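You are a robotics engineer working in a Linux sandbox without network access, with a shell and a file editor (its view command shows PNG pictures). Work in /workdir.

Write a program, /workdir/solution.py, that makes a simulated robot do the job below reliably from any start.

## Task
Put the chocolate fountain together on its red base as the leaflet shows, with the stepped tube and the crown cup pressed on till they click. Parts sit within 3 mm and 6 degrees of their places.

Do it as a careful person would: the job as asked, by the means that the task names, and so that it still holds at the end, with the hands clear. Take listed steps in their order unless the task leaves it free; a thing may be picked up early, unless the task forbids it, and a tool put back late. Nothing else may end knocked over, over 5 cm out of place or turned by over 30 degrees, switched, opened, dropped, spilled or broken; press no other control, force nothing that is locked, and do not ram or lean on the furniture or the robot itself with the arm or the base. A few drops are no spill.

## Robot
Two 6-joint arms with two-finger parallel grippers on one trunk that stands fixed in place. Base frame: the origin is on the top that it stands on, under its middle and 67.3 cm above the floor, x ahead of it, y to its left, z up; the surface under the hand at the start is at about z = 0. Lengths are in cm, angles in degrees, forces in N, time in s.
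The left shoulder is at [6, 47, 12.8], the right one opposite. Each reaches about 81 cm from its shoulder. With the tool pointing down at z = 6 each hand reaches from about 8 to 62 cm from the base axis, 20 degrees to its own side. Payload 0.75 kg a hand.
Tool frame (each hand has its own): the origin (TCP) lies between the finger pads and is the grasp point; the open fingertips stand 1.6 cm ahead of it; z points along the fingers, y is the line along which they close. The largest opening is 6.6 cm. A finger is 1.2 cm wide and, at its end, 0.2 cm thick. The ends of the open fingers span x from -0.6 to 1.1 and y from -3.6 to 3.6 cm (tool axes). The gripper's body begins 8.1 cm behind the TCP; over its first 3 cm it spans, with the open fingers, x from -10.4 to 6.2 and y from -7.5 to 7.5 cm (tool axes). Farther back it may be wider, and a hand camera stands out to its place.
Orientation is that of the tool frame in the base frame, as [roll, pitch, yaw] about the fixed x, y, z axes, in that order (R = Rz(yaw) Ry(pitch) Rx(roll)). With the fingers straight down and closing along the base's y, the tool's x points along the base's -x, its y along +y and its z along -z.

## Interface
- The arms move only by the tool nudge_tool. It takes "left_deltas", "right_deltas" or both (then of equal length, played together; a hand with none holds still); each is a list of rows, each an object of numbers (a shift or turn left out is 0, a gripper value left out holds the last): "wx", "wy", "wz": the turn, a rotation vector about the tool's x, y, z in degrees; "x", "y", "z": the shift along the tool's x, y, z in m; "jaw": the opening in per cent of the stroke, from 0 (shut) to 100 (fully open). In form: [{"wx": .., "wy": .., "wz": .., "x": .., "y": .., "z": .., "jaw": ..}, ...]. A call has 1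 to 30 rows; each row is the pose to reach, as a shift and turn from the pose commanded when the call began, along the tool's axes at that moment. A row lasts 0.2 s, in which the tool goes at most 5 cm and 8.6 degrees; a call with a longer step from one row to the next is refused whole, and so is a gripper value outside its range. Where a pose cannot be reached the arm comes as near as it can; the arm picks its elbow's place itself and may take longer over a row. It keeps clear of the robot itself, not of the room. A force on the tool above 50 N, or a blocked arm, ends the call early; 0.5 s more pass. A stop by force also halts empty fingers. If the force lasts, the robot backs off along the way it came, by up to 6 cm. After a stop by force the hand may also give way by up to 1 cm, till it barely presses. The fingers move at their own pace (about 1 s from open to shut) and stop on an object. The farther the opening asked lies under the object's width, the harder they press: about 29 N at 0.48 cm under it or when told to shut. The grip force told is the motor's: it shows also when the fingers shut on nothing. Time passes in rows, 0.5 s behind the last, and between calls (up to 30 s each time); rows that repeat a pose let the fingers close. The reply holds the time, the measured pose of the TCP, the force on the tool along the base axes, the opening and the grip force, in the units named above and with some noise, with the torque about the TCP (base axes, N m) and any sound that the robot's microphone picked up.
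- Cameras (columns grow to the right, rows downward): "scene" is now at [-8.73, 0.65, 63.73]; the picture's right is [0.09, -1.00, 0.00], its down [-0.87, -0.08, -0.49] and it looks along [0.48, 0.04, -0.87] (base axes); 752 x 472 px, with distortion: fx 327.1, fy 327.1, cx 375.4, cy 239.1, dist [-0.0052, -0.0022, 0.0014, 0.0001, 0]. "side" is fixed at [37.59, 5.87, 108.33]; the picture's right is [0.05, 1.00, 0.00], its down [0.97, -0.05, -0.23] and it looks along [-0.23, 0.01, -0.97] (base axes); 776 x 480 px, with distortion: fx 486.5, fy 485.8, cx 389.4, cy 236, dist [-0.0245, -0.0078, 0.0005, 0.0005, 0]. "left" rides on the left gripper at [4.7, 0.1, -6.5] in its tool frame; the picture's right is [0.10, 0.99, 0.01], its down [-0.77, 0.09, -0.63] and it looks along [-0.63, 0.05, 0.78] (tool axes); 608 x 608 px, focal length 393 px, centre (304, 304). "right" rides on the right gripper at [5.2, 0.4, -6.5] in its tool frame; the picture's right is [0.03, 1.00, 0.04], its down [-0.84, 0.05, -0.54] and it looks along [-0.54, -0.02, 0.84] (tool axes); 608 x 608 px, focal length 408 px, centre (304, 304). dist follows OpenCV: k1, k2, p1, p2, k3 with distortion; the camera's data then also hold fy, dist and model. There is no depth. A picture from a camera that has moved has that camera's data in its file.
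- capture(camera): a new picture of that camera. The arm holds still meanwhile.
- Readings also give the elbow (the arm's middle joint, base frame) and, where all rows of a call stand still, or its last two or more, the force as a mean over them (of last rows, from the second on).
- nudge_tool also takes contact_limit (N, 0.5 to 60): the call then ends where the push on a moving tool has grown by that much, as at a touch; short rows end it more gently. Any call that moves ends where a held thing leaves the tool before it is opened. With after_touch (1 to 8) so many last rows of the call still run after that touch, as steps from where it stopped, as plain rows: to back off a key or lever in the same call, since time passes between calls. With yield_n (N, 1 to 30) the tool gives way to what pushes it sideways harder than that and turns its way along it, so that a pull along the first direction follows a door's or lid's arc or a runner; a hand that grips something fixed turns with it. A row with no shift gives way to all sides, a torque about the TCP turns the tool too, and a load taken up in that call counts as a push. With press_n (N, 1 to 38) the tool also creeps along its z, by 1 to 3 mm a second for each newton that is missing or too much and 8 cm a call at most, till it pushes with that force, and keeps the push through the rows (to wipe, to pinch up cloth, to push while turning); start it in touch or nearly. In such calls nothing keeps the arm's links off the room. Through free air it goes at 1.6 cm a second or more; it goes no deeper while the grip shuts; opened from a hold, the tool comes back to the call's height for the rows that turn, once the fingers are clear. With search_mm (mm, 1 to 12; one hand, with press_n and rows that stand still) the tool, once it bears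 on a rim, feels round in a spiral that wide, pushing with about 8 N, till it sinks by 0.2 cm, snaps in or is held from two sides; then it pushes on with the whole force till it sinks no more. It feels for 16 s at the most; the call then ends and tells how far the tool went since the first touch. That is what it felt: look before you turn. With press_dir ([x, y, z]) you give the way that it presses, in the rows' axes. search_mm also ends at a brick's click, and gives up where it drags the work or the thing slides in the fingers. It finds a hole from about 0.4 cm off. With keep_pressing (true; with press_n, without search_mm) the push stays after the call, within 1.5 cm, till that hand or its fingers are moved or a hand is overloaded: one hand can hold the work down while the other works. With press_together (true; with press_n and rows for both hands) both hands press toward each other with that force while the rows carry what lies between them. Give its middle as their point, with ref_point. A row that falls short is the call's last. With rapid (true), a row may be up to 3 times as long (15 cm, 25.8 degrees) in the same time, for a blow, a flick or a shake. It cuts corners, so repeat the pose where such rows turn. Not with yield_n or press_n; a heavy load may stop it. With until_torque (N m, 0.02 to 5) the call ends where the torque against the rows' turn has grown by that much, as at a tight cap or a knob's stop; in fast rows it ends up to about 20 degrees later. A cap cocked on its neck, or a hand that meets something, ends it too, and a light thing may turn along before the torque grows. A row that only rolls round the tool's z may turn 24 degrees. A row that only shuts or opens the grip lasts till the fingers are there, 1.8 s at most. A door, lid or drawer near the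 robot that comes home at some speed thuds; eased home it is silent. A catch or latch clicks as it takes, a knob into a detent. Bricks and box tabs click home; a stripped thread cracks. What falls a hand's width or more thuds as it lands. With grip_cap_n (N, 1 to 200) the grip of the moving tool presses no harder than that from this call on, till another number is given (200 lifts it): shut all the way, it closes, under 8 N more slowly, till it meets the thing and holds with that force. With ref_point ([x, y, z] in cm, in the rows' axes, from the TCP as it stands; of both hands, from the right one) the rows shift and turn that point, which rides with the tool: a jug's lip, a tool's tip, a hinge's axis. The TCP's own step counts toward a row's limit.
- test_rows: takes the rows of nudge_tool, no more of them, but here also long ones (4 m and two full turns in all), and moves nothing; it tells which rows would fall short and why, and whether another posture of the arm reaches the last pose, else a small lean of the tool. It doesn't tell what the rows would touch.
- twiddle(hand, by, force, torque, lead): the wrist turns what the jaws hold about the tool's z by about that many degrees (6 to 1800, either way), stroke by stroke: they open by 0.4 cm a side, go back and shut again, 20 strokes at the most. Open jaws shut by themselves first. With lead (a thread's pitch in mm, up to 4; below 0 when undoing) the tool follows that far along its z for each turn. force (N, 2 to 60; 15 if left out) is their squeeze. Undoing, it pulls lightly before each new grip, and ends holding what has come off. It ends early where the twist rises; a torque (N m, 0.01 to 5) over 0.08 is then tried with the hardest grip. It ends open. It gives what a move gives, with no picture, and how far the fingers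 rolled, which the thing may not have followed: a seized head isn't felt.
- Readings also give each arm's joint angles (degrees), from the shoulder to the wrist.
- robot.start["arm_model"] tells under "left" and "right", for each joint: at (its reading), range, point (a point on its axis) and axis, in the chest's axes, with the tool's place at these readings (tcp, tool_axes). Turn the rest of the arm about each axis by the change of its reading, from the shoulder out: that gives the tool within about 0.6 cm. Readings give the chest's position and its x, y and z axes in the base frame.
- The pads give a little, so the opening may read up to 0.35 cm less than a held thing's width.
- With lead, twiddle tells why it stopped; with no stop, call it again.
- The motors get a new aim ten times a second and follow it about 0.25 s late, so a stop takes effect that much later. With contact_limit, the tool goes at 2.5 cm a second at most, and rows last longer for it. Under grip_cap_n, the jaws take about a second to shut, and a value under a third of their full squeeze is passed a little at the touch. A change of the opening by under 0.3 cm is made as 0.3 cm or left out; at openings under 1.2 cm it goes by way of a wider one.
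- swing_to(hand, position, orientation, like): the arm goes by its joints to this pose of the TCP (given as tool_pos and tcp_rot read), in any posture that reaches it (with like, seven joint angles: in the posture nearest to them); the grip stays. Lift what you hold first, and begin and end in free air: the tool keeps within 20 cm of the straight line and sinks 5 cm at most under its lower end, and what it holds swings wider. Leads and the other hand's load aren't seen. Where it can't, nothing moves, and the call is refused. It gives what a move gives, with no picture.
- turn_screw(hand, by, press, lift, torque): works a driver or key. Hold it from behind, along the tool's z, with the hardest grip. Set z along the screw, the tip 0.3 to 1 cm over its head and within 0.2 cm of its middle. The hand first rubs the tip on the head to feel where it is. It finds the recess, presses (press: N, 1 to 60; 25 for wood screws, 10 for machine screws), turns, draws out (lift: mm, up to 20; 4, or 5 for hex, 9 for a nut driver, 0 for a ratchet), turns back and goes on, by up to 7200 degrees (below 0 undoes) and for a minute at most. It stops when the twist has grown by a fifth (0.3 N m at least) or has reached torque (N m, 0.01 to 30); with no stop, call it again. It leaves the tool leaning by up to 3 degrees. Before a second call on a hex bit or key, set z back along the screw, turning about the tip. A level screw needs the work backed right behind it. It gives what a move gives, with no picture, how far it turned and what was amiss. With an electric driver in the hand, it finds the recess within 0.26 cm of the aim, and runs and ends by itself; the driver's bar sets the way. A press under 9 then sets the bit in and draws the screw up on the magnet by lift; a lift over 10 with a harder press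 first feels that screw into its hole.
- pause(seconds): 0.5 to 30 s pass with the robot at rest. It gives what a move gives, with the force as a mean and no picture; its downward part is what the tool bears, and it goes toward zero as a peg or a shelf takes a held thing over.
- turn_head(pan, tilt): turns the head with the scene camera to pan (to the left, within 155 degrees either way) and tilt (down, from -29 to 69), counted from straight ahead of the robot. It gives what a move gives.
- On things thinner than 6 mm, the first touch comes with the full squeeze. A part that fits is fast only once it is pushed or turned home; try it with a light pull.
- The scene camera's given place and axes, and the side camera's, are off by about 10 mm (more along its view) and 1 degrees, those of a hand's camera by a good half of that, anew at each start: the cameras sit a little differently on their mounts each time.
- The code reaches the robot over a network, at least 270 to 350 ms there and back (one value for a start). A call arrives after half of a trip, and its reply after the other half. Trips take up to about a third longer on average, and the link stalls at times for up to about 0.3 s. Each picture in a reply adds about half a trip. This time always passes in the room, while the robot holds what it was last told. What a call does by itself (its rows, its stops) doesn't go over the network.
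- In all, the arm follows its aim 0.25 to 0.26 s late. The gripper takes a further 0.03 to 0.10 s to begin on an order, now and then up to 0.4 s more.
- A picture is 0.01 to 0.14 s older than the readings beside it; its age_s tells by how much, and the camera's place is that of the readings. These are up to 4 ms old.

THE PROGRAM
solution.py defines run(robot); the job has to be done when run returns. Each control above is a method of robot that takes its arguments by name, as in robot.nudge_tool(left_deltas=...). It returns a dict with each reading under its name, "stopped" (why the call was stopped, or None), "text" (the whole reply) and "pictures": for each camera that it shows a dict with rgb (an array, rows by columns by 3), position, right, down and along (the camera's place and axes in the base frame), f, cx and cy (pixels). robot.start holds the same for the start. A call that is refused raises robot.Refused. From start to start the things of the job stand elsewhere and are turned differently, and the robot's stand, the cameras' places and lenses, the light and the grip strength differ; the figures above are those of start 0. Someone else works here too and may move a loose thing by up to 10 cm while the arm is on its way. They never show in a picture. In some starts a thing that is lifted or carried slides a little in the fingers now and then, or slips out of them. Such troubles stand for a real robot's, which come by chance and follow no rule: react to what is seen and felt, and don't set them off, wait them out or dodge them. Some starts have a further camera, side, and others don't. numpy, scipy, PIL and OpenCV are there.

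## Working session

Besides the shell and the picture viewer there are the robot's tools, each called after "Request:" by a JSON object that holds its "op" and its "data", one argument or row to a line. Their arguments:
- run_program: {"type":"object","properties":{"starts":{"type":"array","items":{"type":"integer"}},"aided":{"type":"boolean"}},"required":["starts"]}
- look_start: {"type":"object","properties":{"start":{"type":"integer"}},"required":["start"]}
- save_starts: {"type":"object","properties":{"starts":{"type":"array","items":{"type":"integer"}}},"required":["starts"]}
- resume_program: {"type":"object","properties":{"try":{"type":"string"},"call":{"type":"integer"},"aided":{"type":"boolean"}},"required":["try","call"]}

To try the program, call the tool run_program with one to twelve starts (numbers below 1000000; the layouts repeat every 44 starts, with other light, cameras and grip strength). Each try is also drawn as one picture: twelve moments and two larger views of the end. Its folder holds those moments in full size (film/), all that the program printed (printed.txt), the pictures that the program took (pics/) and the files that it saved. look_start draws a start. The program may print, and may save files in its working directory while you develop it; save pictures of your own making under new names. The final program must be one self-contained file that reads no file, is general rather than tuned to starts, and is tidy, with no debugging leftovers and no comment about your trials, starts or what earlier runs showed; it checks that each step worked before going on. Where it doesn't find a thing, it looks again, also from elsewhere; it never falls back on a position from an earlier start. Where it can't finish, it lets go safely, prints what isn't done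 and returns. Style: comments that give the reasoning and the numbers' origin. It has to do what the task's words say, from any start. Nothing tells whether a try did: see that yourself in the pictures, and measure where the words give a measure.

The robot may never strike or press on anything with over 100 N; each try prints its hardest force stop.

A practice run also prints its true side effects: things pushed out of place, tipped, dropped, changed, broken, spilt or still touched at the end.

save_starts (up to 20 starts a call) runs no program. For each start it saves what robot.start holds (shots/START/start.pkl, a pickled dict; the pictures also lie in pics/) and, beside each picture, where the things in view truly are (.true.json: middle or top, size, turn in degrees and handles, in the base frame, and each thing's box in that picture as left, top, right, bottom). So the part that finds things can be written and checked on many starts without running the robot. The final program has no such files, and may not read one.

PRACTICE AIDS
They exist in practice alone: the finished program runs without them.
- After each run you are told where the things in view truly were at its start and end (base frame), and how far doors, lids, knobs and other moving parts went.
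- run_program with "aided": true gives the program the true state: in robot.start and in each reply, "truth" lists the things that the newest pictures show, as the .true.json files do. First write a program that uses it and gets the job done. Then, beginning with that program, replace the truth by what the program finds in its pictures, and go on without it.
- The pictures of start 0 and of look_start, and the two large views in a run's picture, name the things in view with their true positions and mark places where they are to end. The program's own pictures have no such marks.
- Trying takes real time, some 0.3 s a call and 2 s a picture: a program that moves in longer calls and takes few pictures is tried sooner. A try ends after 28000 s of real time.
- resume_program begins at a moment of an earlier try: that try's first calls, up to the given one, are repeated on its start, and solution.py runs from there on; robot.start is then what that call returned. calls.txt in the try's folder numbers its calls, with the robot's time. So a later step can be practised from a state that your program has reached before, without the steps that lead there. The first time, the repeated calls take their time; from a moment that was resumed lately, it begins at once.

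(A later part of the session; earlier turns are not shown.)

```bash
cd /workdir && cat src/c_belief.py src/d_vision.py
```

```text
# ------------------------------------------------------------------------------------------------ belief

class Belief:
    """Mean and covariance of all unknowns. A pose is described by a chain: a list of fixed matrices and of
    slices of six unknowns, each of which stands for a small shift and turn at that place of the chain."""

    def __init__(self):
        self.mean, self.cov = np.zeros(0), np.zeros((0, 0))
        self.size = self.add([0.06, 0.05])
        self.mean[self.size] = 0.93
        self.table = self.add([0, 0, 0.7, 0, 0, 0])

    def add(self, spread):
        block = slice(len(self.mean), len(self.mean) + len(spread))
        self.mean, self.cov = np.pad(self.mean, (0, len(spread))), np.pad(self.cov, (0, len(spread)))
        self.loosen(block, spread)
        return block

    def loosen(self, block, spread):
        self.cov[block, block] += np.diag(np.square(spread))

    def renew(self, block, spread, keep=0.0):
        """Forgets a block, all but the share `keep`."""
        self.mean[block] *= keep
        self.cov[block, :] *= keep
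        self.cov[:, block] *= keep
        self.loosen(block, np.multiply(spread, np.sqrt(1 - keep ** 2)))

    def pose(self, chain, mean=None):
        return self.trace(chain, self.mean if mean is None else mean)[0]

    @staticmethod
    def trace(chain, mean):
        """A chain's pose, and its frame at each of its blocks."""
        pose, stops = np.eye(4), []
        for item in chain:
            if isinstance(item, slice):
                pose = pose @ rigid(mean[item])
                stops.append((item, pose))
            else:
                pose = pose @ item
        return pose, stops

    def relative(self, chain, viewer, mean):
        """The pose of `chain` in the frame of `viewer`, and how the unknowns shift it, turn it (both in its own
        axes) and size it: a matrix of eight rows."""
        (pose, stops), (origin, viewer_stops) = self.trace(chain, mean), self.trace(viewer, mean)
        slopes, back = np.zeros((8, len(mean))), inv(pose)
        for sign, group in ((1, stops), (-1, viewer_stops)):
            for block, frame in group:
                local = back @ frame
                axes, (x, y, z) = local[:3, :3], local[:3, 3]
                slopes[:3, block] += sign * np.hstack([axes, np.array([[0, -z, y], [z, 0, -x], [-y, x, 0]]) @ axes])
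                slopes[3:6, block.start + 3:block.stop] += sign * axes
        slopes[6:, self.size] = np.eye(2)
        return inv(origin) @ pose, slopes

    def stretch(self, mean=None):
        width, height = (self.mean if mean is None else mean)[self.size]
        return np.diag([width, width, height, 1.0])

    def corrected(self, slopes, weight, pull):
        """Mean and covariance after a measurement, given as information (weight, pull) on slopes @ change."""
        cross = self.cov @ slopes.T
        gain = cross @ inv(np.eye(len(pull)) + weight @ slopes @ cross)
        cov = self.cov - gain @ weight @ cross.T
        return self.mean + gain @ pull, (cov + cov.T) / 2


class Part:
    """A piece of the fountain: on the table, in a hand or on the tower."""

    def __init__(self, name, belief):
        self.name, self.shape, self.belief = name, SHAPES[name], belief
        self.block = belief.add(np.zeros(6))
        self.support = self.anchor = self.tail = None

    def put(self, support, anchor, spread, tail=np.eye(4)):
        """Takes the part to be at anchor @ tail on its support (a part, an arm, or None for the table), give or
        take `spread` in the anchor's axes."""
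        self.support, self.anchor, self.tail = support, anchor, tail
        self.belief.renew(self.block, spread)

    def forget(self):
        self.support = self.anchor = None

    @property
    def known(self):
        return self.anchor is not None

    def chain(self):
        return (self.support.chain() if self.support else [self.belief.table]) + [self.anchor, self.block, self.tail]

    @property
    def pose(self):
        return self.belief.pose(self.chain())

    @property
    def radius(self):
        return self.shape.radius * self.belief.stretch()[X, X]

    @property
    def height(self):
        return self.shape.height * self.belief.stretch()[Z, Z]


# ------------------------------------------------------------------------------------------------ vision

EDGE_NOISE = 0.7  # pixels by which one edge point strays
EDGE_COUNT = 30  # the points of one outline share their errors, so they count as this many at most
MATCH = 0.42  # share of an outline that has to lie on edges; chance on clutter gives up to about 0.3


def blur(image, sigma):
    return cv2.GaussianBlur(image, (0, 0), sigma)


class View:
    """A picture, the chain of its camera, and maps of its edges."""

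    def __init__(self, picture, chain):
        self.rgb, self.chain = picture["rgb"].astype(np.float32), chain
        self.focal = np.array([picture["f"], picture.get("fy", picture["f"])])
        self.centre = np.array([picture["cx"], picture["cy"]]) - 0.5
        self.dist = picture.get("dist")
        self.clear = np.zeros(self.rgb.shape[:2], np.uint8)
        self.clear[4:-4, 4:-4] = 1
        # Contrast is counted relative to brightness, and against a floor that rises with the picture's grain.
        smooth = blur(self.rgb, 0.8)
        level = blur(self.rgb, 2.0) + 25
        dx, dy = (cv2.Sobel(smooth, -1, *order) / (8 * level) for order in ((1, 0), (0, 1)))
        xx, yy, xy = (blur(product.mean(2), 0.6) for product in (dx * dx, dy * dy, dx * dy))
        slope = np.sqrt(xx + yy)
        self.floor = 0.005 + np.percentile(slope[::4, ::4], 30)
        ridge = np.maximum(slope - 0.8 * blur(slope, 2.5), 0) ** 2
        strength = ridge / (ridge + (0.5 * self.floor) ** 2)
        # An edge's direction is kept as a complex number of twice its angle, which is blind to its sign.
        self.field = strength * (xx - yy + 2j * xy) / (xx + yy + 1e-9)
        self.soft_field = blur(self.field.real, 0.9) + 1j * blur(self.field.imag, 0.9)

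    def pixels(self, points):
        """Projects points that are given in the camera's frame."""
        flat = points[..., :2] / np.maximum(points[..., 2:], 0.3)
        if self.dist is not None:
            k1, k2, p1, p2, k3 = self.dist
            r2 = np.minimum((flat * flat).sum(-1, keepdims=True), 3)
            flat = flat * (1 + r2 * (k1 + r2 * (k2 + r2 * k3)) + 2 * (flat @ [p2, p1])[..., None]) + r2 * [p2, p1]
        return flat * self.focal + self.centre

    def project(self, solid, points, tangents):
        """Pixels and unit normals of a shape's edge points; `solid` leads from the shape to the camera."""
        pixels = self.pixels(apply(solid, points))
        along = self.pixels(apply(solid, points + 0.01 * tangents)) - pixels
        return pixels, along[..., ::-1] * [1, -1] / (norm(along, axis=-1, keepdims=True) + 1e-12)

    @staticmethod
    def at(image, pixels):
        column = np.clip(pixels[..., 0] + 0.5, 0, image.shape[1] - 1).astype(int)
        row = np.clip(pixels[..., 1] + 0.5, 0, image.shape[0] - 1).astype(int)
        return image[row, column]

    def agreement(self, field, pixels, normals):
        """Near 1 on an edge that runs the expected way, and 0 on average elsewhere."""
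        return (self.at(field, pixels) * ((normals[..., 0] - 1j * normals[..., 1]) ** 2).astype(np.complex64)).real

    def cover(self, corners):
        """Marks as hidden what lies behind a convex block, given in the camera's frame."""
        if corners[:, Z].max() > 1:
            hull = cv2.convexHull(np.clip(self.pixels(corners), -5000, 5000).astype(np.int32))
            cv2.fillConvexPoly(self.clear, hull, 0)
            cv2.polylines(self.clear, [hull], True, 0, 7)

    def offsets(self, pixels, normals, slack):
        """For each point, the way along its normal to the edge within about `slack` pixels, and a weight."""
        steps = np.arange(-2 * round(3 * slack + 3), 2 * round(3 * slack + 3) + 1) / 2
        sideways = np.arange(-2, 3)[:, None, None] * (normals[:, ::-1] * [1, -1])[:, None, None]
        grid = pixels[:, None, None] + steps[:, None] * normals[:, None, None] + sideways
        cut = cv2.remap(self.rgb, grid.reshape(len(pixels), -1, 2).astype(np.float32), None, cv2.INTER_LINEAR,
                        borderMode=cv2.BORDER_REPLICATE).reshape(len(pixels), 5, -1, 3).mean(1)
        change = ndimage.gaussian_filter1d(cut, 1.3, 1, order=1) / (cut.mean(1, keepdims=True) + 25)
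        slope = 2 * np.sqrt((change ** 2).mean(2))
        ridge = np.maximum(slope - 0.6 * ndimage.gaussian_filter1d(slope, 5, 1), 0)[:, 1:-1] ** 2
        before, here, after = slope[:, :-2], slope[:, 1:-1], slope[:, 2:]
        peak = (here > before) & (here >= after)
        place = steps[1:-1] + peak * 0.25 * (before - after) / np.minimum(before - 2 * here + after, -1e-9)
        vote = peak * ridge / (ridge + self.floor ** 2) * np.exp(-0.5 * (place / slack) ** 2)
        total = vote.sum(1)
        return (vote * place).sum(1) / (total + 1e-9), total / (total + 0.25)

    def motion(self, pose, stretch, points):
        """How edge points move in the picture as their shape is shifted, turned and sized: (n, 2, 8)."""
        local = points * np.diag(stretch)[:3]
        nudges = [*np.eye(3), *(np.cross(axis, local) for axis in np.eye(3)), points * [1, 1, 0], points * UP]
        pixels = self.pixels(apply(pose, local))
        return np.stack([self.pixels(apply(pose, local + 1e-4 * nudge)) - pixels for nudge in nudges], -1) / 1e-4


def camera_pose(picture):
    pose = shift(picture["position"])
    pose[:3, :3] = Rotation.from_matrix(np.c_[picture["right"], picture["down"], picture["along"]]).as_matrix()
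    return pose


def best_guess(view, pixels, normals, motion, cov):
    """The change within `cov` that lays most of an outline on edges, found by narrowing random trials."""
    values, vectors = np.linalg.eigh(cov)
    root = vectors * np.sqrt(np.maximum(values, 0))
    every = max(1, len(pixels) // 90)
    pixels, normals, motion = pixels[::every], normals[::every], motion[::every]
    _, reach, modes = np.linalg.svd((motion @ root).reshape(-1, len(cov)) / np.sqrt(len(pixels)), full_matrices=False)
    if reach[0] < 0.6:
        return np.zeros(len(cov))
    modes, reach = root @ modes[reach > 0.3].T, reach[reach > 0.3]
    effect = (motion @ modes).reshape(-1, len(reach)).T.astype(np.float32)
    dice = np.random.default_rng(0)
    trials = 1.2 * dice.standard_normal((int(np.clip(300 * reach[0], 500, 5000)), len(reach)))
    for step in (4, 3, 2, 1.4, 1, 0.6, 0):
        moved = pixels.astype(np.float32) + (trials.astype(np.float32) @ effect).reshape(len(trials), -1, 2)
        score = view.agreement(view.soft_field, moved, normals).mean(1) - 0.006 * (trials ** 2).sum(1)
        best = trials[np.argsort(-score)[:20]]
        scatter = dice.standard_normal((480, len(reach))) * np.minimum(step / reach, 0.2 * step)
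        trials = np.vstack([best, np.tile(best, (24, 1)) + scatter])
    return modes @ trials[0]


class Fit:
    """A part's outline matched to one picture. `score` is the share of it that lies on edges (None if too little
    of it is in sight); `accept` passes what the match tells on to the belief."""

    def __init__(self, view, part, others):
        self.view, self.part, self.others, self.belief = view, part, others, part.belief
        self.mean, self.cov, self.score = self.belief.mean, self.belief.cov, None
        if not self.draw():
            return
        cross = self.cov @ self.slopes.T
        prior = self.slopes @ cross
        guess = best_guess(view, self.pixels, self.normals, self.motion, prior)
        self.mean = self.mean + cross @ np.linalg.lstsq(prior, guess, rcond=1e-10)[0]
        for slack in (1.5, 1.2, 1.0, 0.8, 0.8, 0.8):
            if not self.draw(anew=slack > 1):
                return
            self.refine(slack)
        self.draw(anew=False)
        self.score = float(view.agreement(view.field, self.pixels, self.normals).mean())

    def draw(self, anew=True):
        belief, view, shape = self.belief, self.view, self.part.shape
        pose, self.slopes = belief.relative(self.part.chain(), view.chain, self.mean)
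        stretch = belief.stretch(self.mean)
        if anew:
            eye = inv(pose @ stretch)[:3, 3]
            points, tangents = shape.lines(eye, 4 * norm(eye - UP * shape.height / 2) / view.focal[0])
            in_camera = apply(pose @ stretch, points)
            shown = (in_camera[:, Z] > 2) & (view.at(view.clear, view.pixels(in_camera)) > 0)
            facing = ~shape.hides(eye, points)
            shown &= facing
            camera = belief.pose(view.chain, self.mean)
            for other in self.others:
                into = inv(belief.pose(other.chain(), self.mean) @ stretch) @ camera
                shown[shown] = ~other.shape.hides(into[:3, 3], apply(into, in_camera[shown]))
            if shown.sum() < max(14, 0.25 * facing.sum()):
                return False
            self.points, self.tangents = points[shown], tangents[shown]
        self.pixels, self.normals = view.project(pose @ stretch, self.points, self.tangents)
        self.motion = view.motion(pose, stretch, self.points)
        return True

    def refine(self, slack):
        offset, trust = self.view.offsets(self.pixels, self.normals, slack)
        rows = np.einsum("nij,ni->nj", self.motion, self.normals)
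        weighted = rows.T * trust * min(1, EDGE_COUNT / max(trust.sum(), 1)) / EDGE_NOISE ** 2
        so_far = rows @ self.slopes @ (self.mean - self.belief.mean)
        self.mean, self.cov = self.belief.corrected(self.slopes, weighted @ rows, weighted @ (offset + so_far))

    @property
    def good(self):
        return self.score is not None and self.score > MATCH

    def accept(self):
        self.belief.mean, self.belief.cov = self.mean, self.cov


def true_mount(view, mount, opening):
    """Where a hand's camera really sits, from the outline of its fingers; also how well that outline matched."""
    points, tangents = [], []
    for corners in on_both_fingers(FINGER_EDGE, opening):
        for first, last, count in zip(corners, corners[1:], (24, 10, 30)):
            points.append(np.linspace(first, last, count + 2)[1:-1])
            tangents.append(np.tile(last - first, (count, 1)))
    points, tangents = np.vstack(points), np.vstack(tangents)
    spread = np.array([0.45, 0.45, 0.7, 0.007, 0.007, 0.007])  # the stated error of a hand camera's data
    # The fingers are nearly black, so a first, coarse match goes to the outline of all that is dark.
    bright = blur(view.rgb.max(2), 1.2)
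    dark = cv2.morphologyEx(np.uint8(bright < 0.42 * np.percentile(bright, 70)), cv2.MORPH_OPEN, np.ones((5, 5)))
    stencil = View({"rgb": blur(np.dstack([200.0 * dark] * 3), 1), "f": view.focal[0], "cx": view.centre[0] + 0.5,
                    "cy": view.centre[1] + 0.5}, None)
    fault = np.zeros(6)
    for slack in (25, 18, 12, 8, 5, 3, 2, 1.5, 1, 0.8, 0.8, 0.8):
        pixels, normals = view.project(inv(mount @ rigid(fault)), points, tangents)
        offset, trust = (stencil if slack > 2 else view).offsets(pixels, normals, slack)
        inside = view.at(stencil.clear, pixels)
        moved = [view.pixels(apply(inv(mount @ rigid(fault + 1e-5 * axis)), points)) for axis in np.eye(6)]
        rows = ((np.array(moved) - pixels) * normals).sum(-1) / 1e-5
        weighted = rows * trust * inside / min(slack, 5) ** 2
        fault += np.linalg.solve(weighted @ rows.T + np.diag(spread ** -2), weighted @ offset - fault / spread ** 2)
    return mount @ rigid(fault), (trust * inside).sum() / inside.sum()
```

```bash
cd /workdir && cat src/e_arm.py src/f_room.py src/g_cell.py
```

```text
# -------------------------------------------------------------------------------------------------- arms

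STROKE = 6.65  # opening at 100 per cent
SLOP = [0.03] * 3 + [0.0012] * 3  # what the faults of the links leave unexplained at the tool
CREEP = [0.03, 0.06, 0.03, 0.008, 0.02, 0.01]  # by how much a part shifts and turns in the fingers in one move


class Arm:
    """One arm: where its tool truly is, and moves that allow for the friction in its joints."""

    def __init__(self, robot, side, belief, readings):
        self.robot, self.side, self.belief, self.readings = robot, side, belief, readings
        # The arm's foot stands some millimetres off; each joint's zero is off, the wrist's by degrees.
        self.faults = []
        for axis, zero in zip(JOINT_AXES, (0.7, 0.5, 0.6, 2.0, 2.0, 2.0)):
            spread = np.array([0.05] * 3 + [0.001] * 3 if self.faults else [0.35, 0.35, 0.15, 0.003, 0.003, 0])
            spread[3 + axis] = np.radians(zero)
            self.faults.append(belief.add(spread))
        self.slop = belief.add(SLOP)
        self.mount_fault = belief.add([0.02] * 3 + [0.002] * 3)
        self.joints = self.read_joints()
        self.mount = inv(forward(side, self.joints)) @ camera_pose(readings["pictures"][side])
        self.aim = self.joints.copy()
        self.stick = np.zeros(6)  # where each joint's aim lies in its band of friction, from -1 to 1
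        self.held = None

    def read(self, name):
        return np.array(self.readings[f"{self.side}_{name}"], float)

    @property
    def opening(self):
        return float(self.read("opening"))

    def read_joints(self):
        """The joint angles, worked out from the tool's pose, which is read more finely than they are."""
        rough = (np.delete(self.read("joint angles"), 2) - JOINT_ZERO) * JOINT_SIGN[self.side]
        tool = shift(self.read("tool_pos"))
        tool[:3, :3] = Rotation.from_euler("xyz", self.read("tcp_rot"), degrees=True).as_matrix()
        fine = inverse(self.side, tool, np.copysign(1, rough[4]))
        return fine if abs(fine - rough).max() < 2 else rough

    def chain(self, joints=None):
        parts = links(self.side, self.joints if joints is None else joints)
        return [item for pair in zip(parts, self.faults) for item in pair] + [FLANGE, self.slop]

    def camera_chain(self):
        return self.chain() + [self.mount_fault, self.mount]

    @property
    def pose(self):
        return self.belief.pose(self.chain())

    @property
    def posture(self):
        """The true joint angles."""
        zeros = [self.belief.mean[block][3 + axis] for block, axis in zip(self.faults, JOINT_AXES)]
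        return self.joints + np.degrees(zeros)

    @property
    def load(self):
        """Balls that cover what the hand holds, in tool axes."""
        return moved_balls(inv(self.pose) @ self.held.pose, part_balls(self.held)) if self.held else None

    def solve(self, tool, near):
        """Joint angles like `near` that truly bring the tool to a pose."""
        joints = near
        for _ in range(4):
            fault = inv(self.belief.pose(self.chain(joints))) @ forward(self.side, joints)
            joints = inverse(self.side, tool @ fault, np.copysign(1, near[4]))
            if np.isnan(joints).any():
                break
        if leeway(joints) < 0.5:
            raise Trouble(f"the {self.side} arm does not reach there")
        return joints

    def friction(self, joints):
        """How far each joint sags from its aim, and how far the aim has to lead for it to move. Both were
        measured in slow steps up and down; the shoulder's grow with the torque that it bears."""
        elbow, tool = skeleton(self.side, np.r_[0, joints[1:]])
        out = np.array([elbow[X], (tool @ inv(FLANGE))[X, 3], tool[X, 3]]) - SHOULDER[self.side][X]
        torque = out @ [0.117, 0.112, 0.039]
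        return (np.array([0, 0.08 + 0.113 * torque, 0.48, 0, 0.12, 0]),
                np.array([0.11, 0.3 + 0.055 * abs(torque), 0.45, 0.2, 0.28, 0.2]))

    def note(self, reply):
        self.readings.update(reply)
        before, self.joints = self.joints, self.read_joints()
        self.belief.renew(self.slop, SLOP, keep=np.exp(-norm(self.joints - before) / 60))
        if self.held:
            self.belief.loosen(self.held.block, CREEP)
        if reply["stopped"]:
            self.aim, self.stick = self.joints.copy(), np.zeros(6)
            raise Trouble(f"the {self.side} arm was stopped: {reply['stopped']}")

    def send(self, aims, opening=None, **options):
        """Plays a list of joint aims as rows; steps too long for a row (5 cm, 8.6 degrees) are halved."""
        waiting, aims = list(aims), [self.aim]
        while waiting:
            step = six_of(inv(forward(self.side, aims[-1])) @ forward(self.side, waiting[0]))
            if norm(step[:3]) > 4.8 or np.degrees(norm(step[3:])) > 8.3:
                waiting.insert(0, (aims[-1] + waiting[0]) / 2)
            else:
                aims.append(waiting.pop(0))
        for first in range(1, len(aims), 30):
            batch, rows = aims[first:first + 30], []
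            for aim in batch:
                step = six_of(inv(forward(self.side, self.aim)) @ forward(self.side, aim))
                values = np.r_[step[:3] / 100, np.degrees(step[3:])].tolist()
                rows.append(dict(zip(("x", "y", "z", "wx", "wy", "wz"), values)))
                if opening is not None:
                    rows[-1]["jaw"] = float(np.clip(100 * opening / STROKE, 0, 100))
            try:
                reply = self.robot.nudge_tool(**{f"{self.side}_deltas": rows}, **options)
            except self.robot.Refused as refusal:
                raise Trouble(f"the {self.side} arm refused a move: {refusal}") from None
            self.aim = batch[-1].copy()
            self.note(reply)

    def set_jaws(self, opening, **options):
        self.send([self.aim], opening, **options)

    def follow(self, path):
        """Leads the joints through a list of angles. Each aim runs ahead by the joint's friction; on a change of
        direction only most of the band is crossed, since falling short is mended more easily than overshooting."""
        sag, band = self.friction(self.joints)
        lead = self.aim - self.joints + sag - 0.8 * self.stick * band
        start, last, stick, aims = self.joints, self.joints, self.stick, []
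        for joints in path:
            stick = np.where(abs(joints - last) > 0.04, np.sign(joints - last), stick)
            sag, band = self.friction(joints)
            aims.append(joints + lead - sag + 0.8 * stick * band)
            last = joints
        pushed = np.clip(self.stick + (aims[-1] - self.aim) / (0.8 * band), -1, 1)
        self.send(aims)
        self.stick = np.where(abs(self.joints - start) > 0.04, stick, pushed)

    def sweep(self, route, pace):
        """Goes from posture to posture by the joints, in rows of about `pace` cm, setting off and ending gently."""
        path = []
        for first, last in zip([self.joints] + route, route):
            count = int(norm((last - first) * SWEEP) / pace) + 1
            path += [first + (last - first) * share for share in np.r_[(np.arange(count) + 0.5) / count, 1]]
        self.follow(path)

    def line(self, tool, pace):
        """Joint angles along the straight way to a pose, `pace` cm (or 2 * pace degrees) apart."""
        start = self.pose
        way = six_of(inv(start) @ tool)
        count = int(max(norm(way[:3]), np.degrees(norm(way[3:])) / 2) / pace) + 1
        path = [self.joints]
        for share in np.arange(1, count + 1) / count:
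            path.append(self.solve(start @ rigid(way * share), path[-1]))
        return path[1:]

    def glide(self, tool, pace=2.0):
        self.follow(self.line(tool, pace))

    def settle(self, tool, within, point=np.zeros(3), tries=10):
        """Corrects until a point of the tool is `within` its place sideways, and within twice that in height."""
        for _ in range(tries):
            miss = apply(self.pose, point) - apply(tool, point)
            if norm(miss * [1, 1, 0.5]) < within:
                break
            self.glide(tool, 0.8)


# ---------------------------------------------------------------------------------------------- free room

# Balls that cover a hand, as x, y, z in tool axes and radius. A finger's y counts from half the opening.
HAND_BALLS = np.array([[0, 0, -16, 4], [0, 0, -12, 4], [-4, 0, -11, 3], [-8, 0, -10.7, 3], [-9.5, 0, -12.5, 3],
                       [3.5, 0, -8.5, 1.5], [5.2, 0, -7, 1.4], *([0, y, -8.2, 2.8] for y in (-5.4, -1.8, 1.8, 5.4))])
FINGER_BALLS = np.array([[0.3, 0.6, 0, 0.3], [0, 1.1, -2.4, 1.5], [0, 1.6, -4.6, 2.2]])
# The camera's pole leans back from the origin to the head; each arm has a turret and a box behind it.
FIXED_BALLS = np.vstack([
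    np.linspace([0, 0, 4, 3.5], [-15, 0, 60, 2.5], 16), [[0, 0, 0, 6.5], [-13, 0, 65, 8]],
    *(np.array([[0, 0, -9, 9.5], [0, 0, -1, 7.5], [-13, 0, -10, 8.5]]) + [*at, 0] for at in SHOULDER.values())])
PARKED = np.array([0.0, -30, -5, 0, 100, 0])  # drawn back and high, out of the other arm's way

Ways = namedtuple("Ways", "ease index postures")


def balls_between(first, last, count, radius):
    centres = np.moveaxis(np.linspace(first, last, count), 0, -2)
    return np.concatenate([centres, np.full(centres.shape[:-1] + (1,), radius)], -1)


def moved_balls(pose, balls):
    centres = apply(pose, balls[:, :3])
    return np.concatenate([centres, np.broadcast_to(balls[:, 3:], centres.shape[:-1] + (1,))], -1)


def part_balls(part):
    """Balls that cover a part, in its own frame."""
    if part.radius < 2.9:
        return balls_between(UP * part.radius / 2, UP * (part.height - part.radius / 2), 7, part.radius)
    thick = part.height / 2
    return np.c_[ring(part.radius - 0.7 * thick, thick, 12), np.full(12, 1.1 * thick)]


def arm_balls(side, joints, opening, load=None):
    """Balls that cover the upper arm, the forearm and the hand with its load."""
    elbow, tool = skeleton(side, joints)
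    fingers = FINGER_BALLS + [0, opening / 2, 0, 0]
    hand = np.vstack([HAND_BALLS, fingers, fingers * [1, -1, 1, 1]] + ([] if load is None else [load]))
    waist, upper = links(side, joints)[:2]
    return (moved_balls(waist @ upper, balls_between(0 * UP, UPPER_ARM[Z] * UP, 6, 5.5)),
            balls_between(elbow, apply(tool, -HAND * UP), 7, 3.8), moved_balls(tool, hand))


def gap(balls, others):
    """The least distance between two sets of balls."""
    one, two = balls[..., :3], others[..., :3]
    square = (one ** 2).sum(-1)[..., None] + (two ** 2).sum(-1)[..., None, :] - 2 * one @ np.swapaxes(two, -1, -2)
    return (np.sqrt(np.maximum(square, 0)) - balls[..., 3:] - others[..., None, :, 3]).min((-1, -2))


class Room:
    """All that an arm must keep clear of: the table, points on things, and balls on the rest of the robot."""

    FAR = 6.0  # distances beyond this are all the same to the planner

    def __init__(self, side, table, points, balls):
        self.side, self.table, self.tree = side, table, cKDTree(points)
        self.balls = np.vstack([FIXED_BALLS, balls])

    def clearance(self, joints, opening, load=None):
        upper, fore, hand = arm_balls(self.side, joints, opening, load)
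        own = np.concatenate([fore, hand], -2)
        things = self.tree.query(own[..., :3], eps=0.05, distance_upper_bound=self.FAR + 4)[0]
        things = (np.minimum(things, own[..., Z] - self.table + 0.5) - own[..., 3]).min(-1)
        itself = gap(hand, np.concatenate([upper, fore[..., :5, :]], -2)) + 1.5
        return np.minimum(np.minimum(things, self.FAR), np.minimum(gap(own, self.balls), itself))

    def ease(self, joints, opening, load=None):
        """How well an arm works in a posture, from 0 (not at all) to 1: it should be clear of things, off its
        end stops, and straight neither in the wrist nor in the elbow, where small moves need large turns."""
        ease = np.nan_to_num(np.minimum((abs(joints[..., 4]) - 8) / 25, (joints[..., 2] + 68) / 25), nan=-1)
        ease = np.clip(np.minimum(ease, (leeway(joints) - 4) / 15), 0, 1)
        possible = ease > 0
        if possible.any():
            ease[possible] *= np.clip(self.clearance(joints[possible], opening, load) / 2, 0, 1) ** 0.5
        return ease

    def rate(self, ways, opening, liking=1.0):
        """Rates ways (a stack of lists of tool poses), each with the wrist bent to either side; gives those
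        that can be gone, the easiest first."""
        joints = np.array([inverse(self.side, ways, bend) for bend in (1, -1)])
        smooth = np.nan_to_num(abs(np.diff(joints, axis=2)), nan=999).max((2, 3), initial=0) < 50
        joints[~smooth] = np.nan
        untwisted = 1 - 0.1 * np.nan_to_num(abs(joints[:, :, 0, 3:]).sum(-1)) / 360
        ease = self.ease(joints, opening).min(-1) * untwisted * liking
        bend, index = np.unravel_index(np.argsort(-ease, None)[:(ease > 0).sum()], ease.shape)
        return Ways(ease[bend, index], index, joints[bend, index])

    def route(self, start, goal, opening, load=None):
        """Postures by which the arm gets from start to goal, with as much air round it as can be had."""
        ends = self.clearance(np.array([start, goal]), opening, load)

        def clear(first, last):
            way = np.linspace(first, last, int(abs((last - first) * SWEEP).max() / 2.5) + 2)
            # Close to an end that has little air itself, less is asked for.
            away = abs(way[:, None] - [start, goal]).max(-1)
            return (self.clearance(way, opening, load) > np.minimum((ends - 0.5 + away / 15).min(-1), air)).all()

        for air in (4, 2.5, 1.5):
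            route = connect(start, goal, clear)
            if route:
                return route
        raise Trouble(f"the {self.side} arm finds no free way")


def connect(start, goal, clear):
    """Grows random branches from both postures until two of them can be joined; None if that doesn't happen."""
    if clear(start, goal):
        return [start, goal]
    dice = np.random.default_rng(0)
    trees = [[start]], [[goal]]
    for scatter in np.geomspace(1.5, 35, 300):
        via = start + np.clip(dice.uniform(-0.3, 1.3), 0, 1) * (goal - start)
        # Drawing the arm back and up is the likeliest way round things; the wrist keeps the hand's slope.
        drawn = dice.uniform(0, min(scatter / 8, 1)) * (PARKED - via)[1:3]
        via = via + np.r_[0, drawn, 0, -drawn.sum() * np.cos(np.radians(via[3])), 0] + scatter * dice.standard_normal(6)
        via = np.clip(via, [-170, -50, -66, -170, -100, -170], JOINT_HIGH - 5)
        if abs(via[4]) < 5 or apply(forward("left", np.r_[0, via[1:]]), -HAND * UP)[X] < SHOULDER["left"][X] + 6:
            continue  # a straight wrist, or one right over the shoulder, leaves the posture undefined
        joined = []
        for tree in trees:
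            for branch in sorted(tree, key=lambda way: norm((way[-1] - via) * SWEEP) + 20 * len(way))[:2]:
                if clear(branch[-1], via):
                    tree.append(branch + [via])
                    joined.append(branch)
                    break
        if len(joined) == 2:
            return joined[0] + [via] + joined[1][::-1]
    return None


# ---------------------------------------------------------------------------------------------- work cell

BALL_CORNERS = np.vstack([ring(1, 0, 8), ring(0.7, 0.7, 6), ring(0.7, -0.7, 6), UP, -UP])


class Cell:
    """The robot among the things: taking pictures, measuring parts in them, and getting about."""

    def __init__(self, robot):
        self.robot, self.belief, self.readings = robot, Belief(), dict(robot.start)
        self.arms = {side: Arm(robot, side, self.belief, self.readings) for side in SHOULDER}
        self.parts = {name: Part(name, self.belief) for name in SHAPES}
        self.scene_fault = self.belief.add([0.7, 0.7, 1.3, 0.013, 0.013, 0.013])  # its stated error
        self.clutter = np.zeros((0, 3))  # points on the things that are no parts

    @property
    def table(self):
        return self.belief.mean[self.belief.table][Z]

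    def known(self, *without):
        return [part for part in self.parts.values() if part.known and part not in without]

    def other(self, arm):
        return next(other for other in self.arms.values() if other is not arm)

    def look(self, camera, picture=None):
        """A view from a camera, in which all that the robot hides is marked."""
        picture = picture or self.robot.capture(camera=camera)["pictures"][camera]
        carrier = self.arms.get(camera)
        view = View(picture, carrier.camera_chain() if carrier else [camera_pose(picture), self.scene_fault])
        into_camera = inv(self.belief.pose(view.chain))
        balls = [FIXED_BALLS]
        for arm in self.arms.values():
            fingers, body = hand_blocks(arm.opening)
            for block in fingers if arm is carrier else fingers + body:
                view.cover(apply(into_camera @ arm.pose, block))
            balls += arm_balls(arm.side, arm.joints, arm.opening)[:2]
        for ball in moved_balls(into_camera, np.vstack(balls)):
            if ball[Z] > 3 * ball[3]:
                view.cover(ball[:3] + ball[3] * BALL_CORNERS)
        return view

    def fit(self, view, part):
        return Fit(view, part, self.known(part))

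    def measure(self, view, *parts):
        """Corrects the belief by each part that the view shows where it is expected; gives those parts."""
        seen = []
        for part in parts:
            fit = self.fit(view, part)
            if fit.good:
                fit.accept()
                seen.append(part)
        return seen

    def room(self, arm, *without, other_at=None):
        """What is in an arm's way, leaving out some parts."""
        stretch, other = self.belief.stretch(), self.other(arm)
        points = [apply(part.pose @ stretch, part.shape.skin) for part in self.known(arm.held, *without)]
        balls = arm_balls(other.side, other.posture if other_at is None else other_at, other.opening, other.load)
        return Room(arm.side, self.table, np.vstack([self.clutter, [0, 0, 0], *points]), np.vstack(balls))

    def travel(self, arm, goal):
        """Takes an arm through free room to a posture."""
        for _ in range(3):
            route = self.room(arm).route(arm.posture, goal, arm.opening, arm.load)
            vias = [via + arm.joints - arm.posture for via in route[1:-1]]
            end = arm.solve(forward(arm.side, goal), goal)
            arm.sweep(vias + [end], pace=2.2 if arm.held else 3.5)
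            if abs(arm.joints - end).max() < 8:
                return
        raise Trouble(f"the {arm.side} arm does not take the posture asked for")

    def park(self, arm):
        if abs(arm.posture - PARKED).max() > 8:
            self.travel(arm, PARKED)

    def viewpoint(self, arm, room, target, distances, slopes, liking):
        """The easiest posture that aims an arm's camera at a point, or None; `liking` rates the camera's places."""
        distance, slope, heading, roll = (grid.ravel() for grid in
                                          np.meshgrid(distances, slopes, np.arange(0, 360, 15), (0, 180)))
        # The target is put 8 degrees off the picture's middle, on the side away from the fingers.
        camera = (shift(target) @ turn(Z, heading) @ turn(Y, 90 + slope) @ lift(-distance) @ turn(Z, 90 + roll)
                  @ turn(X, -8))
        ways = room.rate((camera @ inv(arm.mount))[:, None], arm.opening, liking(camera[:, :3, 3]))
        return ways.postures[0, 0] if len(ways.ease) else None
```

```bash
cd /workdir && cat src/i_plan.py src/j_job.py
```

```text
# ---------------------------------------------------------------------------------------------- planning

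# The leaflet's order. For each part: what it sits on, and how high its foot then is over that one's foot.
SEATS = {BASIN: (BASE, 6.77), AUGER: (BASE, 8.4), WIDE: (BASIN, 0.28), LARGE: (WIDE, 4.75), STEPPED: (WIDE, 8.2),
         MIDDLE: (STEPPED, 1.25), SMALL: (STEPPED, 5.35), CROWN: (STEPPED, 9.2), GUIDE: (CROWN, 1.2)}
# For each part: radius and height of the plain stretch by which it is taken, the best slope of the fingers (0 is
# level with the camera below, 90 straight down, more has the camera on top), and the other slopes that will do.
GRIPS = {BASIN: (1.52, 1.1, 105, (72, 80, 90, 98, 112, 118, 123)),
         AUGER: (0.39, 17.2, 45, (5, 15, 25, 35, 55, 65)),
         WIDE: (1.95, 8.2, 25, (0, 10, 18, 32)),
         LARGE: (2.43, 3.2, 32, (26, 29, 35)),
         STEPPED: (1.82, 4.8, 25, (5, 12, 18, 32)),
         MIDDLE: (2.24, 2.9, 36, (28, 32, 42)),
         SMALL: (2.05, 2.6, 40, (30, 34, 48, 56)),
         CROWN: (2.6, 2.3, 60, (31, 35, 42, 50, 70, 80, 90)),
         GUIDE: (1.06, 3.4, 50, (26, 32, 40, 60, 70, 80, 90))}
PINCH = np.array([0.3, 0, 1.0])  # the fingers meet at their tips, so things are taken there and not at the TCP
SPINS = np.arange(0.0, 360, 10)
RISE = 5.0  # a part is lifted this far before it is carried: over the flat parts, yet no long fall
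HOVER = 6.0  # from this far back the camera has a part well in sight, and the fingers are still clear of it

Move = namedtuple("Move", "ease arm grip spin hover target")


class Grip:
    """A way to hold a part. The part is round, so the hand may come from any side: that is the spin."""

    def __init__(self, part, slope):
        radius, height, best, _ = GRIPS[part.name]
        width, _, tall, _ = np.diag(part.belief.stretch())
        self.part, self.slope, self.height, self.width = part, slope, height * tall, 2 * radius * width
        self.opening = min(self.width + 2.2, STROKE)
        self.liking = 1 / (1 + abs(slope - best) / 100)
        self.in_hand = shift(PINCH) @ turn(Y, -90 - slope)

    def tool(self, pose, spin):
        return pose @ turn(Z, spin) @ lift(self.height) @ inv(self.in_hand)

    def access(self, room, pose, rise):
        """The ways to have the part in this grip at a pose, and their spins."""
        spins = SPINS
        if 45 < lean(pose) < 135:  # a lying part is taken from above
            spins = np.round(bearing(-pose[Z, :3]), -1) + np.array([-20, -10, 0, 10, 20])
        ways = approaches(room, self.tool(pose, spins), self.opening, rise)
        return ways, spins[ways.index]


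def approaches(room, tools, opening, rise):
    """Rates poses of the tool on a part, each with the fingers drawn back, on the part, and raised with it by
    half of `rise` and by all of it."""
    ways = np.stack([tools @ lift(-HOVER), tools, lift(rise / 2) @ tools, lift(rise) @ tools], 1)
    return room.rate(ways, opening, 1 - abs(tools[:, Z, Y]))


def nearness(postures, others):
    """Near 1 for postures that are alike; between such, the way is short and the hand stays level."""
    return 1 / (1 + abs(postures - others).sum(-1) / 600)


def best_move(arm, room, grip, origin, target, rise, keyed=False):
    """The easiest way to carry a part in one grip from one pose to another."""
    (start, spins), (end, end_spins) = grip.access(room, origin, RISE), grip.access(room, target, rise)
    ease = np.minimum.outer(start.ease, end.ease) * nearness(start.postures[:, None, -1], end.postures[:, -1])
    if keyed:  # the auger's socket is square, like the pin
        ease *= np.subtract.outer(spins, end_spins) % 90 == 0
    if not ease.any():
        return Move(0, *[None] * 5)
    best = ease.max(1).argmax()
    return Move(ease.max() * grip.liking, arm, grip, spins[best], start.postures[best, 0], target)


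# ------------------------------------------------------------------------------------------------ the job

# Heights of a part's foot over its seat at which it has to find its way over or into something.
GATES = {BASIN: (1.65,), AUGER: (1.7,), WIDE: (17.2, 1.35), LARGE: (13.0, 2.3), STEPPED: (11.9, 1.05),
         MIDDLE: (7.0, 3.8), SMALL: (3.3,), CROWN: (1.05,), GUIDE: (1.6,)}


def aligned(pose, place):
    """The pose moved to `place` and tipped parallel to it, without spinning it."""
    axis = np.cross(pose[:3, Z], place[:3, Z])
    angle = np.arctan2(norm(axis), pose[:3, Z] @ place[:3, Z])
    return rigid(np.r_[place[:3, 3], axis * angle / (norm(axis) + 1e-12)]) @ shift(-pose[:3, 3]) @ pose


class Job(Cell):
    def calibrate(self):
        for side, arm in self.arms.items():
            mount, match = true_mount(View(self.readings["pictures"][side], None), arm.mount, arm.opening)
            print('mount', side, round(match, 2))
            arm.mount = mount

    def seat(self, part):
        name, height = SEATS[part.name]
        return self.parts[name].pose @ lift(height * self.belief.stretch()[Z, Z])

    def headroom(self, part):
        """How far over its seat a part has to be to clear the tower."""
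        tower = [other for other in self.known(part) if other.name == BASE or isinstance(other.support, Part)]
        return max(other.pose[Z, 3] + other.height for other in tower) + 2.5 - self.seat(part)[Z, 3]

    def plan(self, part):
        options = []
        for arm in self.arms.values():
            room = self.room(arm, part, other_at=PARKED)
            for slope in (GRIPS[part.name][2], *GRIPS[part.name][3]):
                options.append(best_move(arm, room, Grip(part, slope), part.pose, self.seat(part), self.headroom(part), part.name == AUGER))
        return max(options, key=lambda option: option[0])

    def pick(self, arm, grip, access):
        part = grip.part
        arm.set_jaws(grip.opening)
        self.travel(arm, access.hover)
        for back in (2.5, 0):
            if not self.measure(self.look(arm.side), part):
                raise Trouble(f"the {part.name} is not where it was")
            tool = grip.tool(part.pose, access.spin) @ lift(-back)
            arm.glide(tool, 1.0)
            arm.settle(tool, 0.3 if back else 0.1, PINCH)
        self.measure(self.look(arm.side), part)
        arm.settle(grip.tool(part.pose, access.spin), 0.1, PINCH)
        arm.set_jaws(0)
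        print('gripped', arm.opening, round(grip.width, 2), arm.read('grasp_force'))
        part.put(arm, grip.in_hand, [0.2, 0.05, 0.2, 0.04, 0.08, 0.1 * (part.name == AUGER)],
                 lift(-grip.height) @ turn(Z, -access.spin))
        arm.held = part
        self.measure(self.look(arm.side), part)
        arm.glide(lift(RISE) @ arm.pose, 1.0)
        self.measure(self.look(arm.side), part)

    def watch(self, arm, target, postures):
        """Brings the other hand's camera to where it sees the target from the side."""
        helper = self.other(arm)
        room = self.room(helper)
        room.balls = np.vstack([room.balls, *(balls.reshape(-1, 4) + [0, 0, 0, 2] for balls in
                                              arm_balls(arm.side, postures, STROKE, arm.load))])
        across = forward(arm.side, postures[1])[:3, Y]

        def liking(places):
            sight = (places - target)[:, :2]
            return (0.3 + abs(sight @ across[:2]) / norm(sight, axis=1)) * 20 / norm(places - target, axis=1)

        goal = self.viewpoint(helper, room, target, (20, 25, 32), (35, 45) if arm.held.name in (AUGER, WIDE) else (50, 60) if arm.held.name == BASIN else (15, 25), liking)
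        self.travel(helper, goal)

    def place(self, arm, grip):
        part, helper = grip.part, self.other(arm)
        below = self.parts[SEATS[part.name][0]]
        tower = [other for other in self.known(part) if other.name == BASE or isinstance(other.support, Part)]
        tools = self.seat(part) @ turn(Z, SPINS[::9] if part.name == AUGER else SPINS) @ inv(part.pose) @ arm.pose
        ways = approaches(self.room(arm, other_at=PARKED), tools, grip.opening, self.headroom(part))
        postures = ways.postures[(ways.ease * nearness(ways.postures[:, -1], arm.posture)).argmax()]
        helper.set_jaws(STROKE)
        self.travel(arm, postures[3])
        self.watch(arm, apply(self.seat(part), min(self.headroom(part) / 2, 7) * UP), postures)
        plan = forward(arm.side, postures[1])
        print('postures', arm.posture.round(), postures[3].round(), postures[1].round())

        def in_hand():
            return inv(arm.pose) @ part.pose

        def tool(height):
            return aligned(plan @ in_hand(), self.seat(part) @ lift(height)) @ inv(in_hand())

        def state():
            rel = inv(self.seat(part)) @ part.pose
            return f'{rel[:3, 3].round(2)} lean {lean(rel):.1f} F {arm.read("wrist_force")}'

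        def observe():
            self.measure(self.look(arm.side), part, *tower)
            self.measure(self.look(helper.side), part, *tower)

        observe()
        arm.glide(tool(self.headroom(part) - 1), 1.0)
        gates = [gate * self.belief.stretch()[Z, Z] for gate in GATES[part.name]]
        for gate in gates:
            arm.glide(tool(gate + 0.6), 0.7)
            for _ in range(2):
                observe()
                print(' gate', state())
                arm.settle(tool(gate + 0.5), 0.05, in_hand()[:3, 3])
            print(' settled', state())
            goal, debt, stalls = (0.05 if gate == gates[-1] else gate - 1), 0, 0
            height = (inv(self.seat(part)) @ part.pose)[Z, 3]
            while height > goal and stalls < 6:
                step = max(0.4 - debt, 0.05)
                arm.glide(tool(height - step), 0.25)
                before, height = height, (inv(self.seat(part)) @ part.pose)[Z, 3]
                debt = max(0, debt + step - (before - height)) if before - height < 0.15 else 0
                stalls = stalls + 1 if debt else 0
                print('  down', round(step, 2), state())
                if stalls == 3:
                    observe()
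                    height = (inv(self.seat(part)) @ part.pose)[Z, 3]
        observe()
        print(' seated', state())
        if part.name in (STEPPED, CROWN):
            down = (-forward(arm.side, arm.aim)[Z, :3]).tolist()
            down = (-arm.pose[Z, :3]).tolist()
            for force in (10, 20, 30):
                reply = self.robot.nudge_tool(**{f"{arm.side}_deltas": [{}] * 15}, press_n=force, press_dir=down)
                arm.note(reply)
                print(' pressed', force, state(), reply['text'][-400:] if force == 10 else '', {k: v for k, v in reply.items() if k not in self.robot.start})
                if 'click' in reply['text']:
                    break
            arm.aim = arm.joints - arm.friction(arm.joints)[0]
            observe()
        else:
            arm.send([arm.joints - arm.friction(arm.joints)[0]])
        arm.set_jaws(grip.opening)
        arm.held = None
        rel = aligned(inv(below.pose) @ part.pose, inv(below.pose) @ self.seat(part))
        part.put(below, rel, [0.06, 0.06, 0.3, 0.015, 0.015, 0.3 * (part.name == AUGER)])
        arm.glide(arm.pose @ lift(-HOVER), 1.0)
        observe()
        print(' released', state())
```

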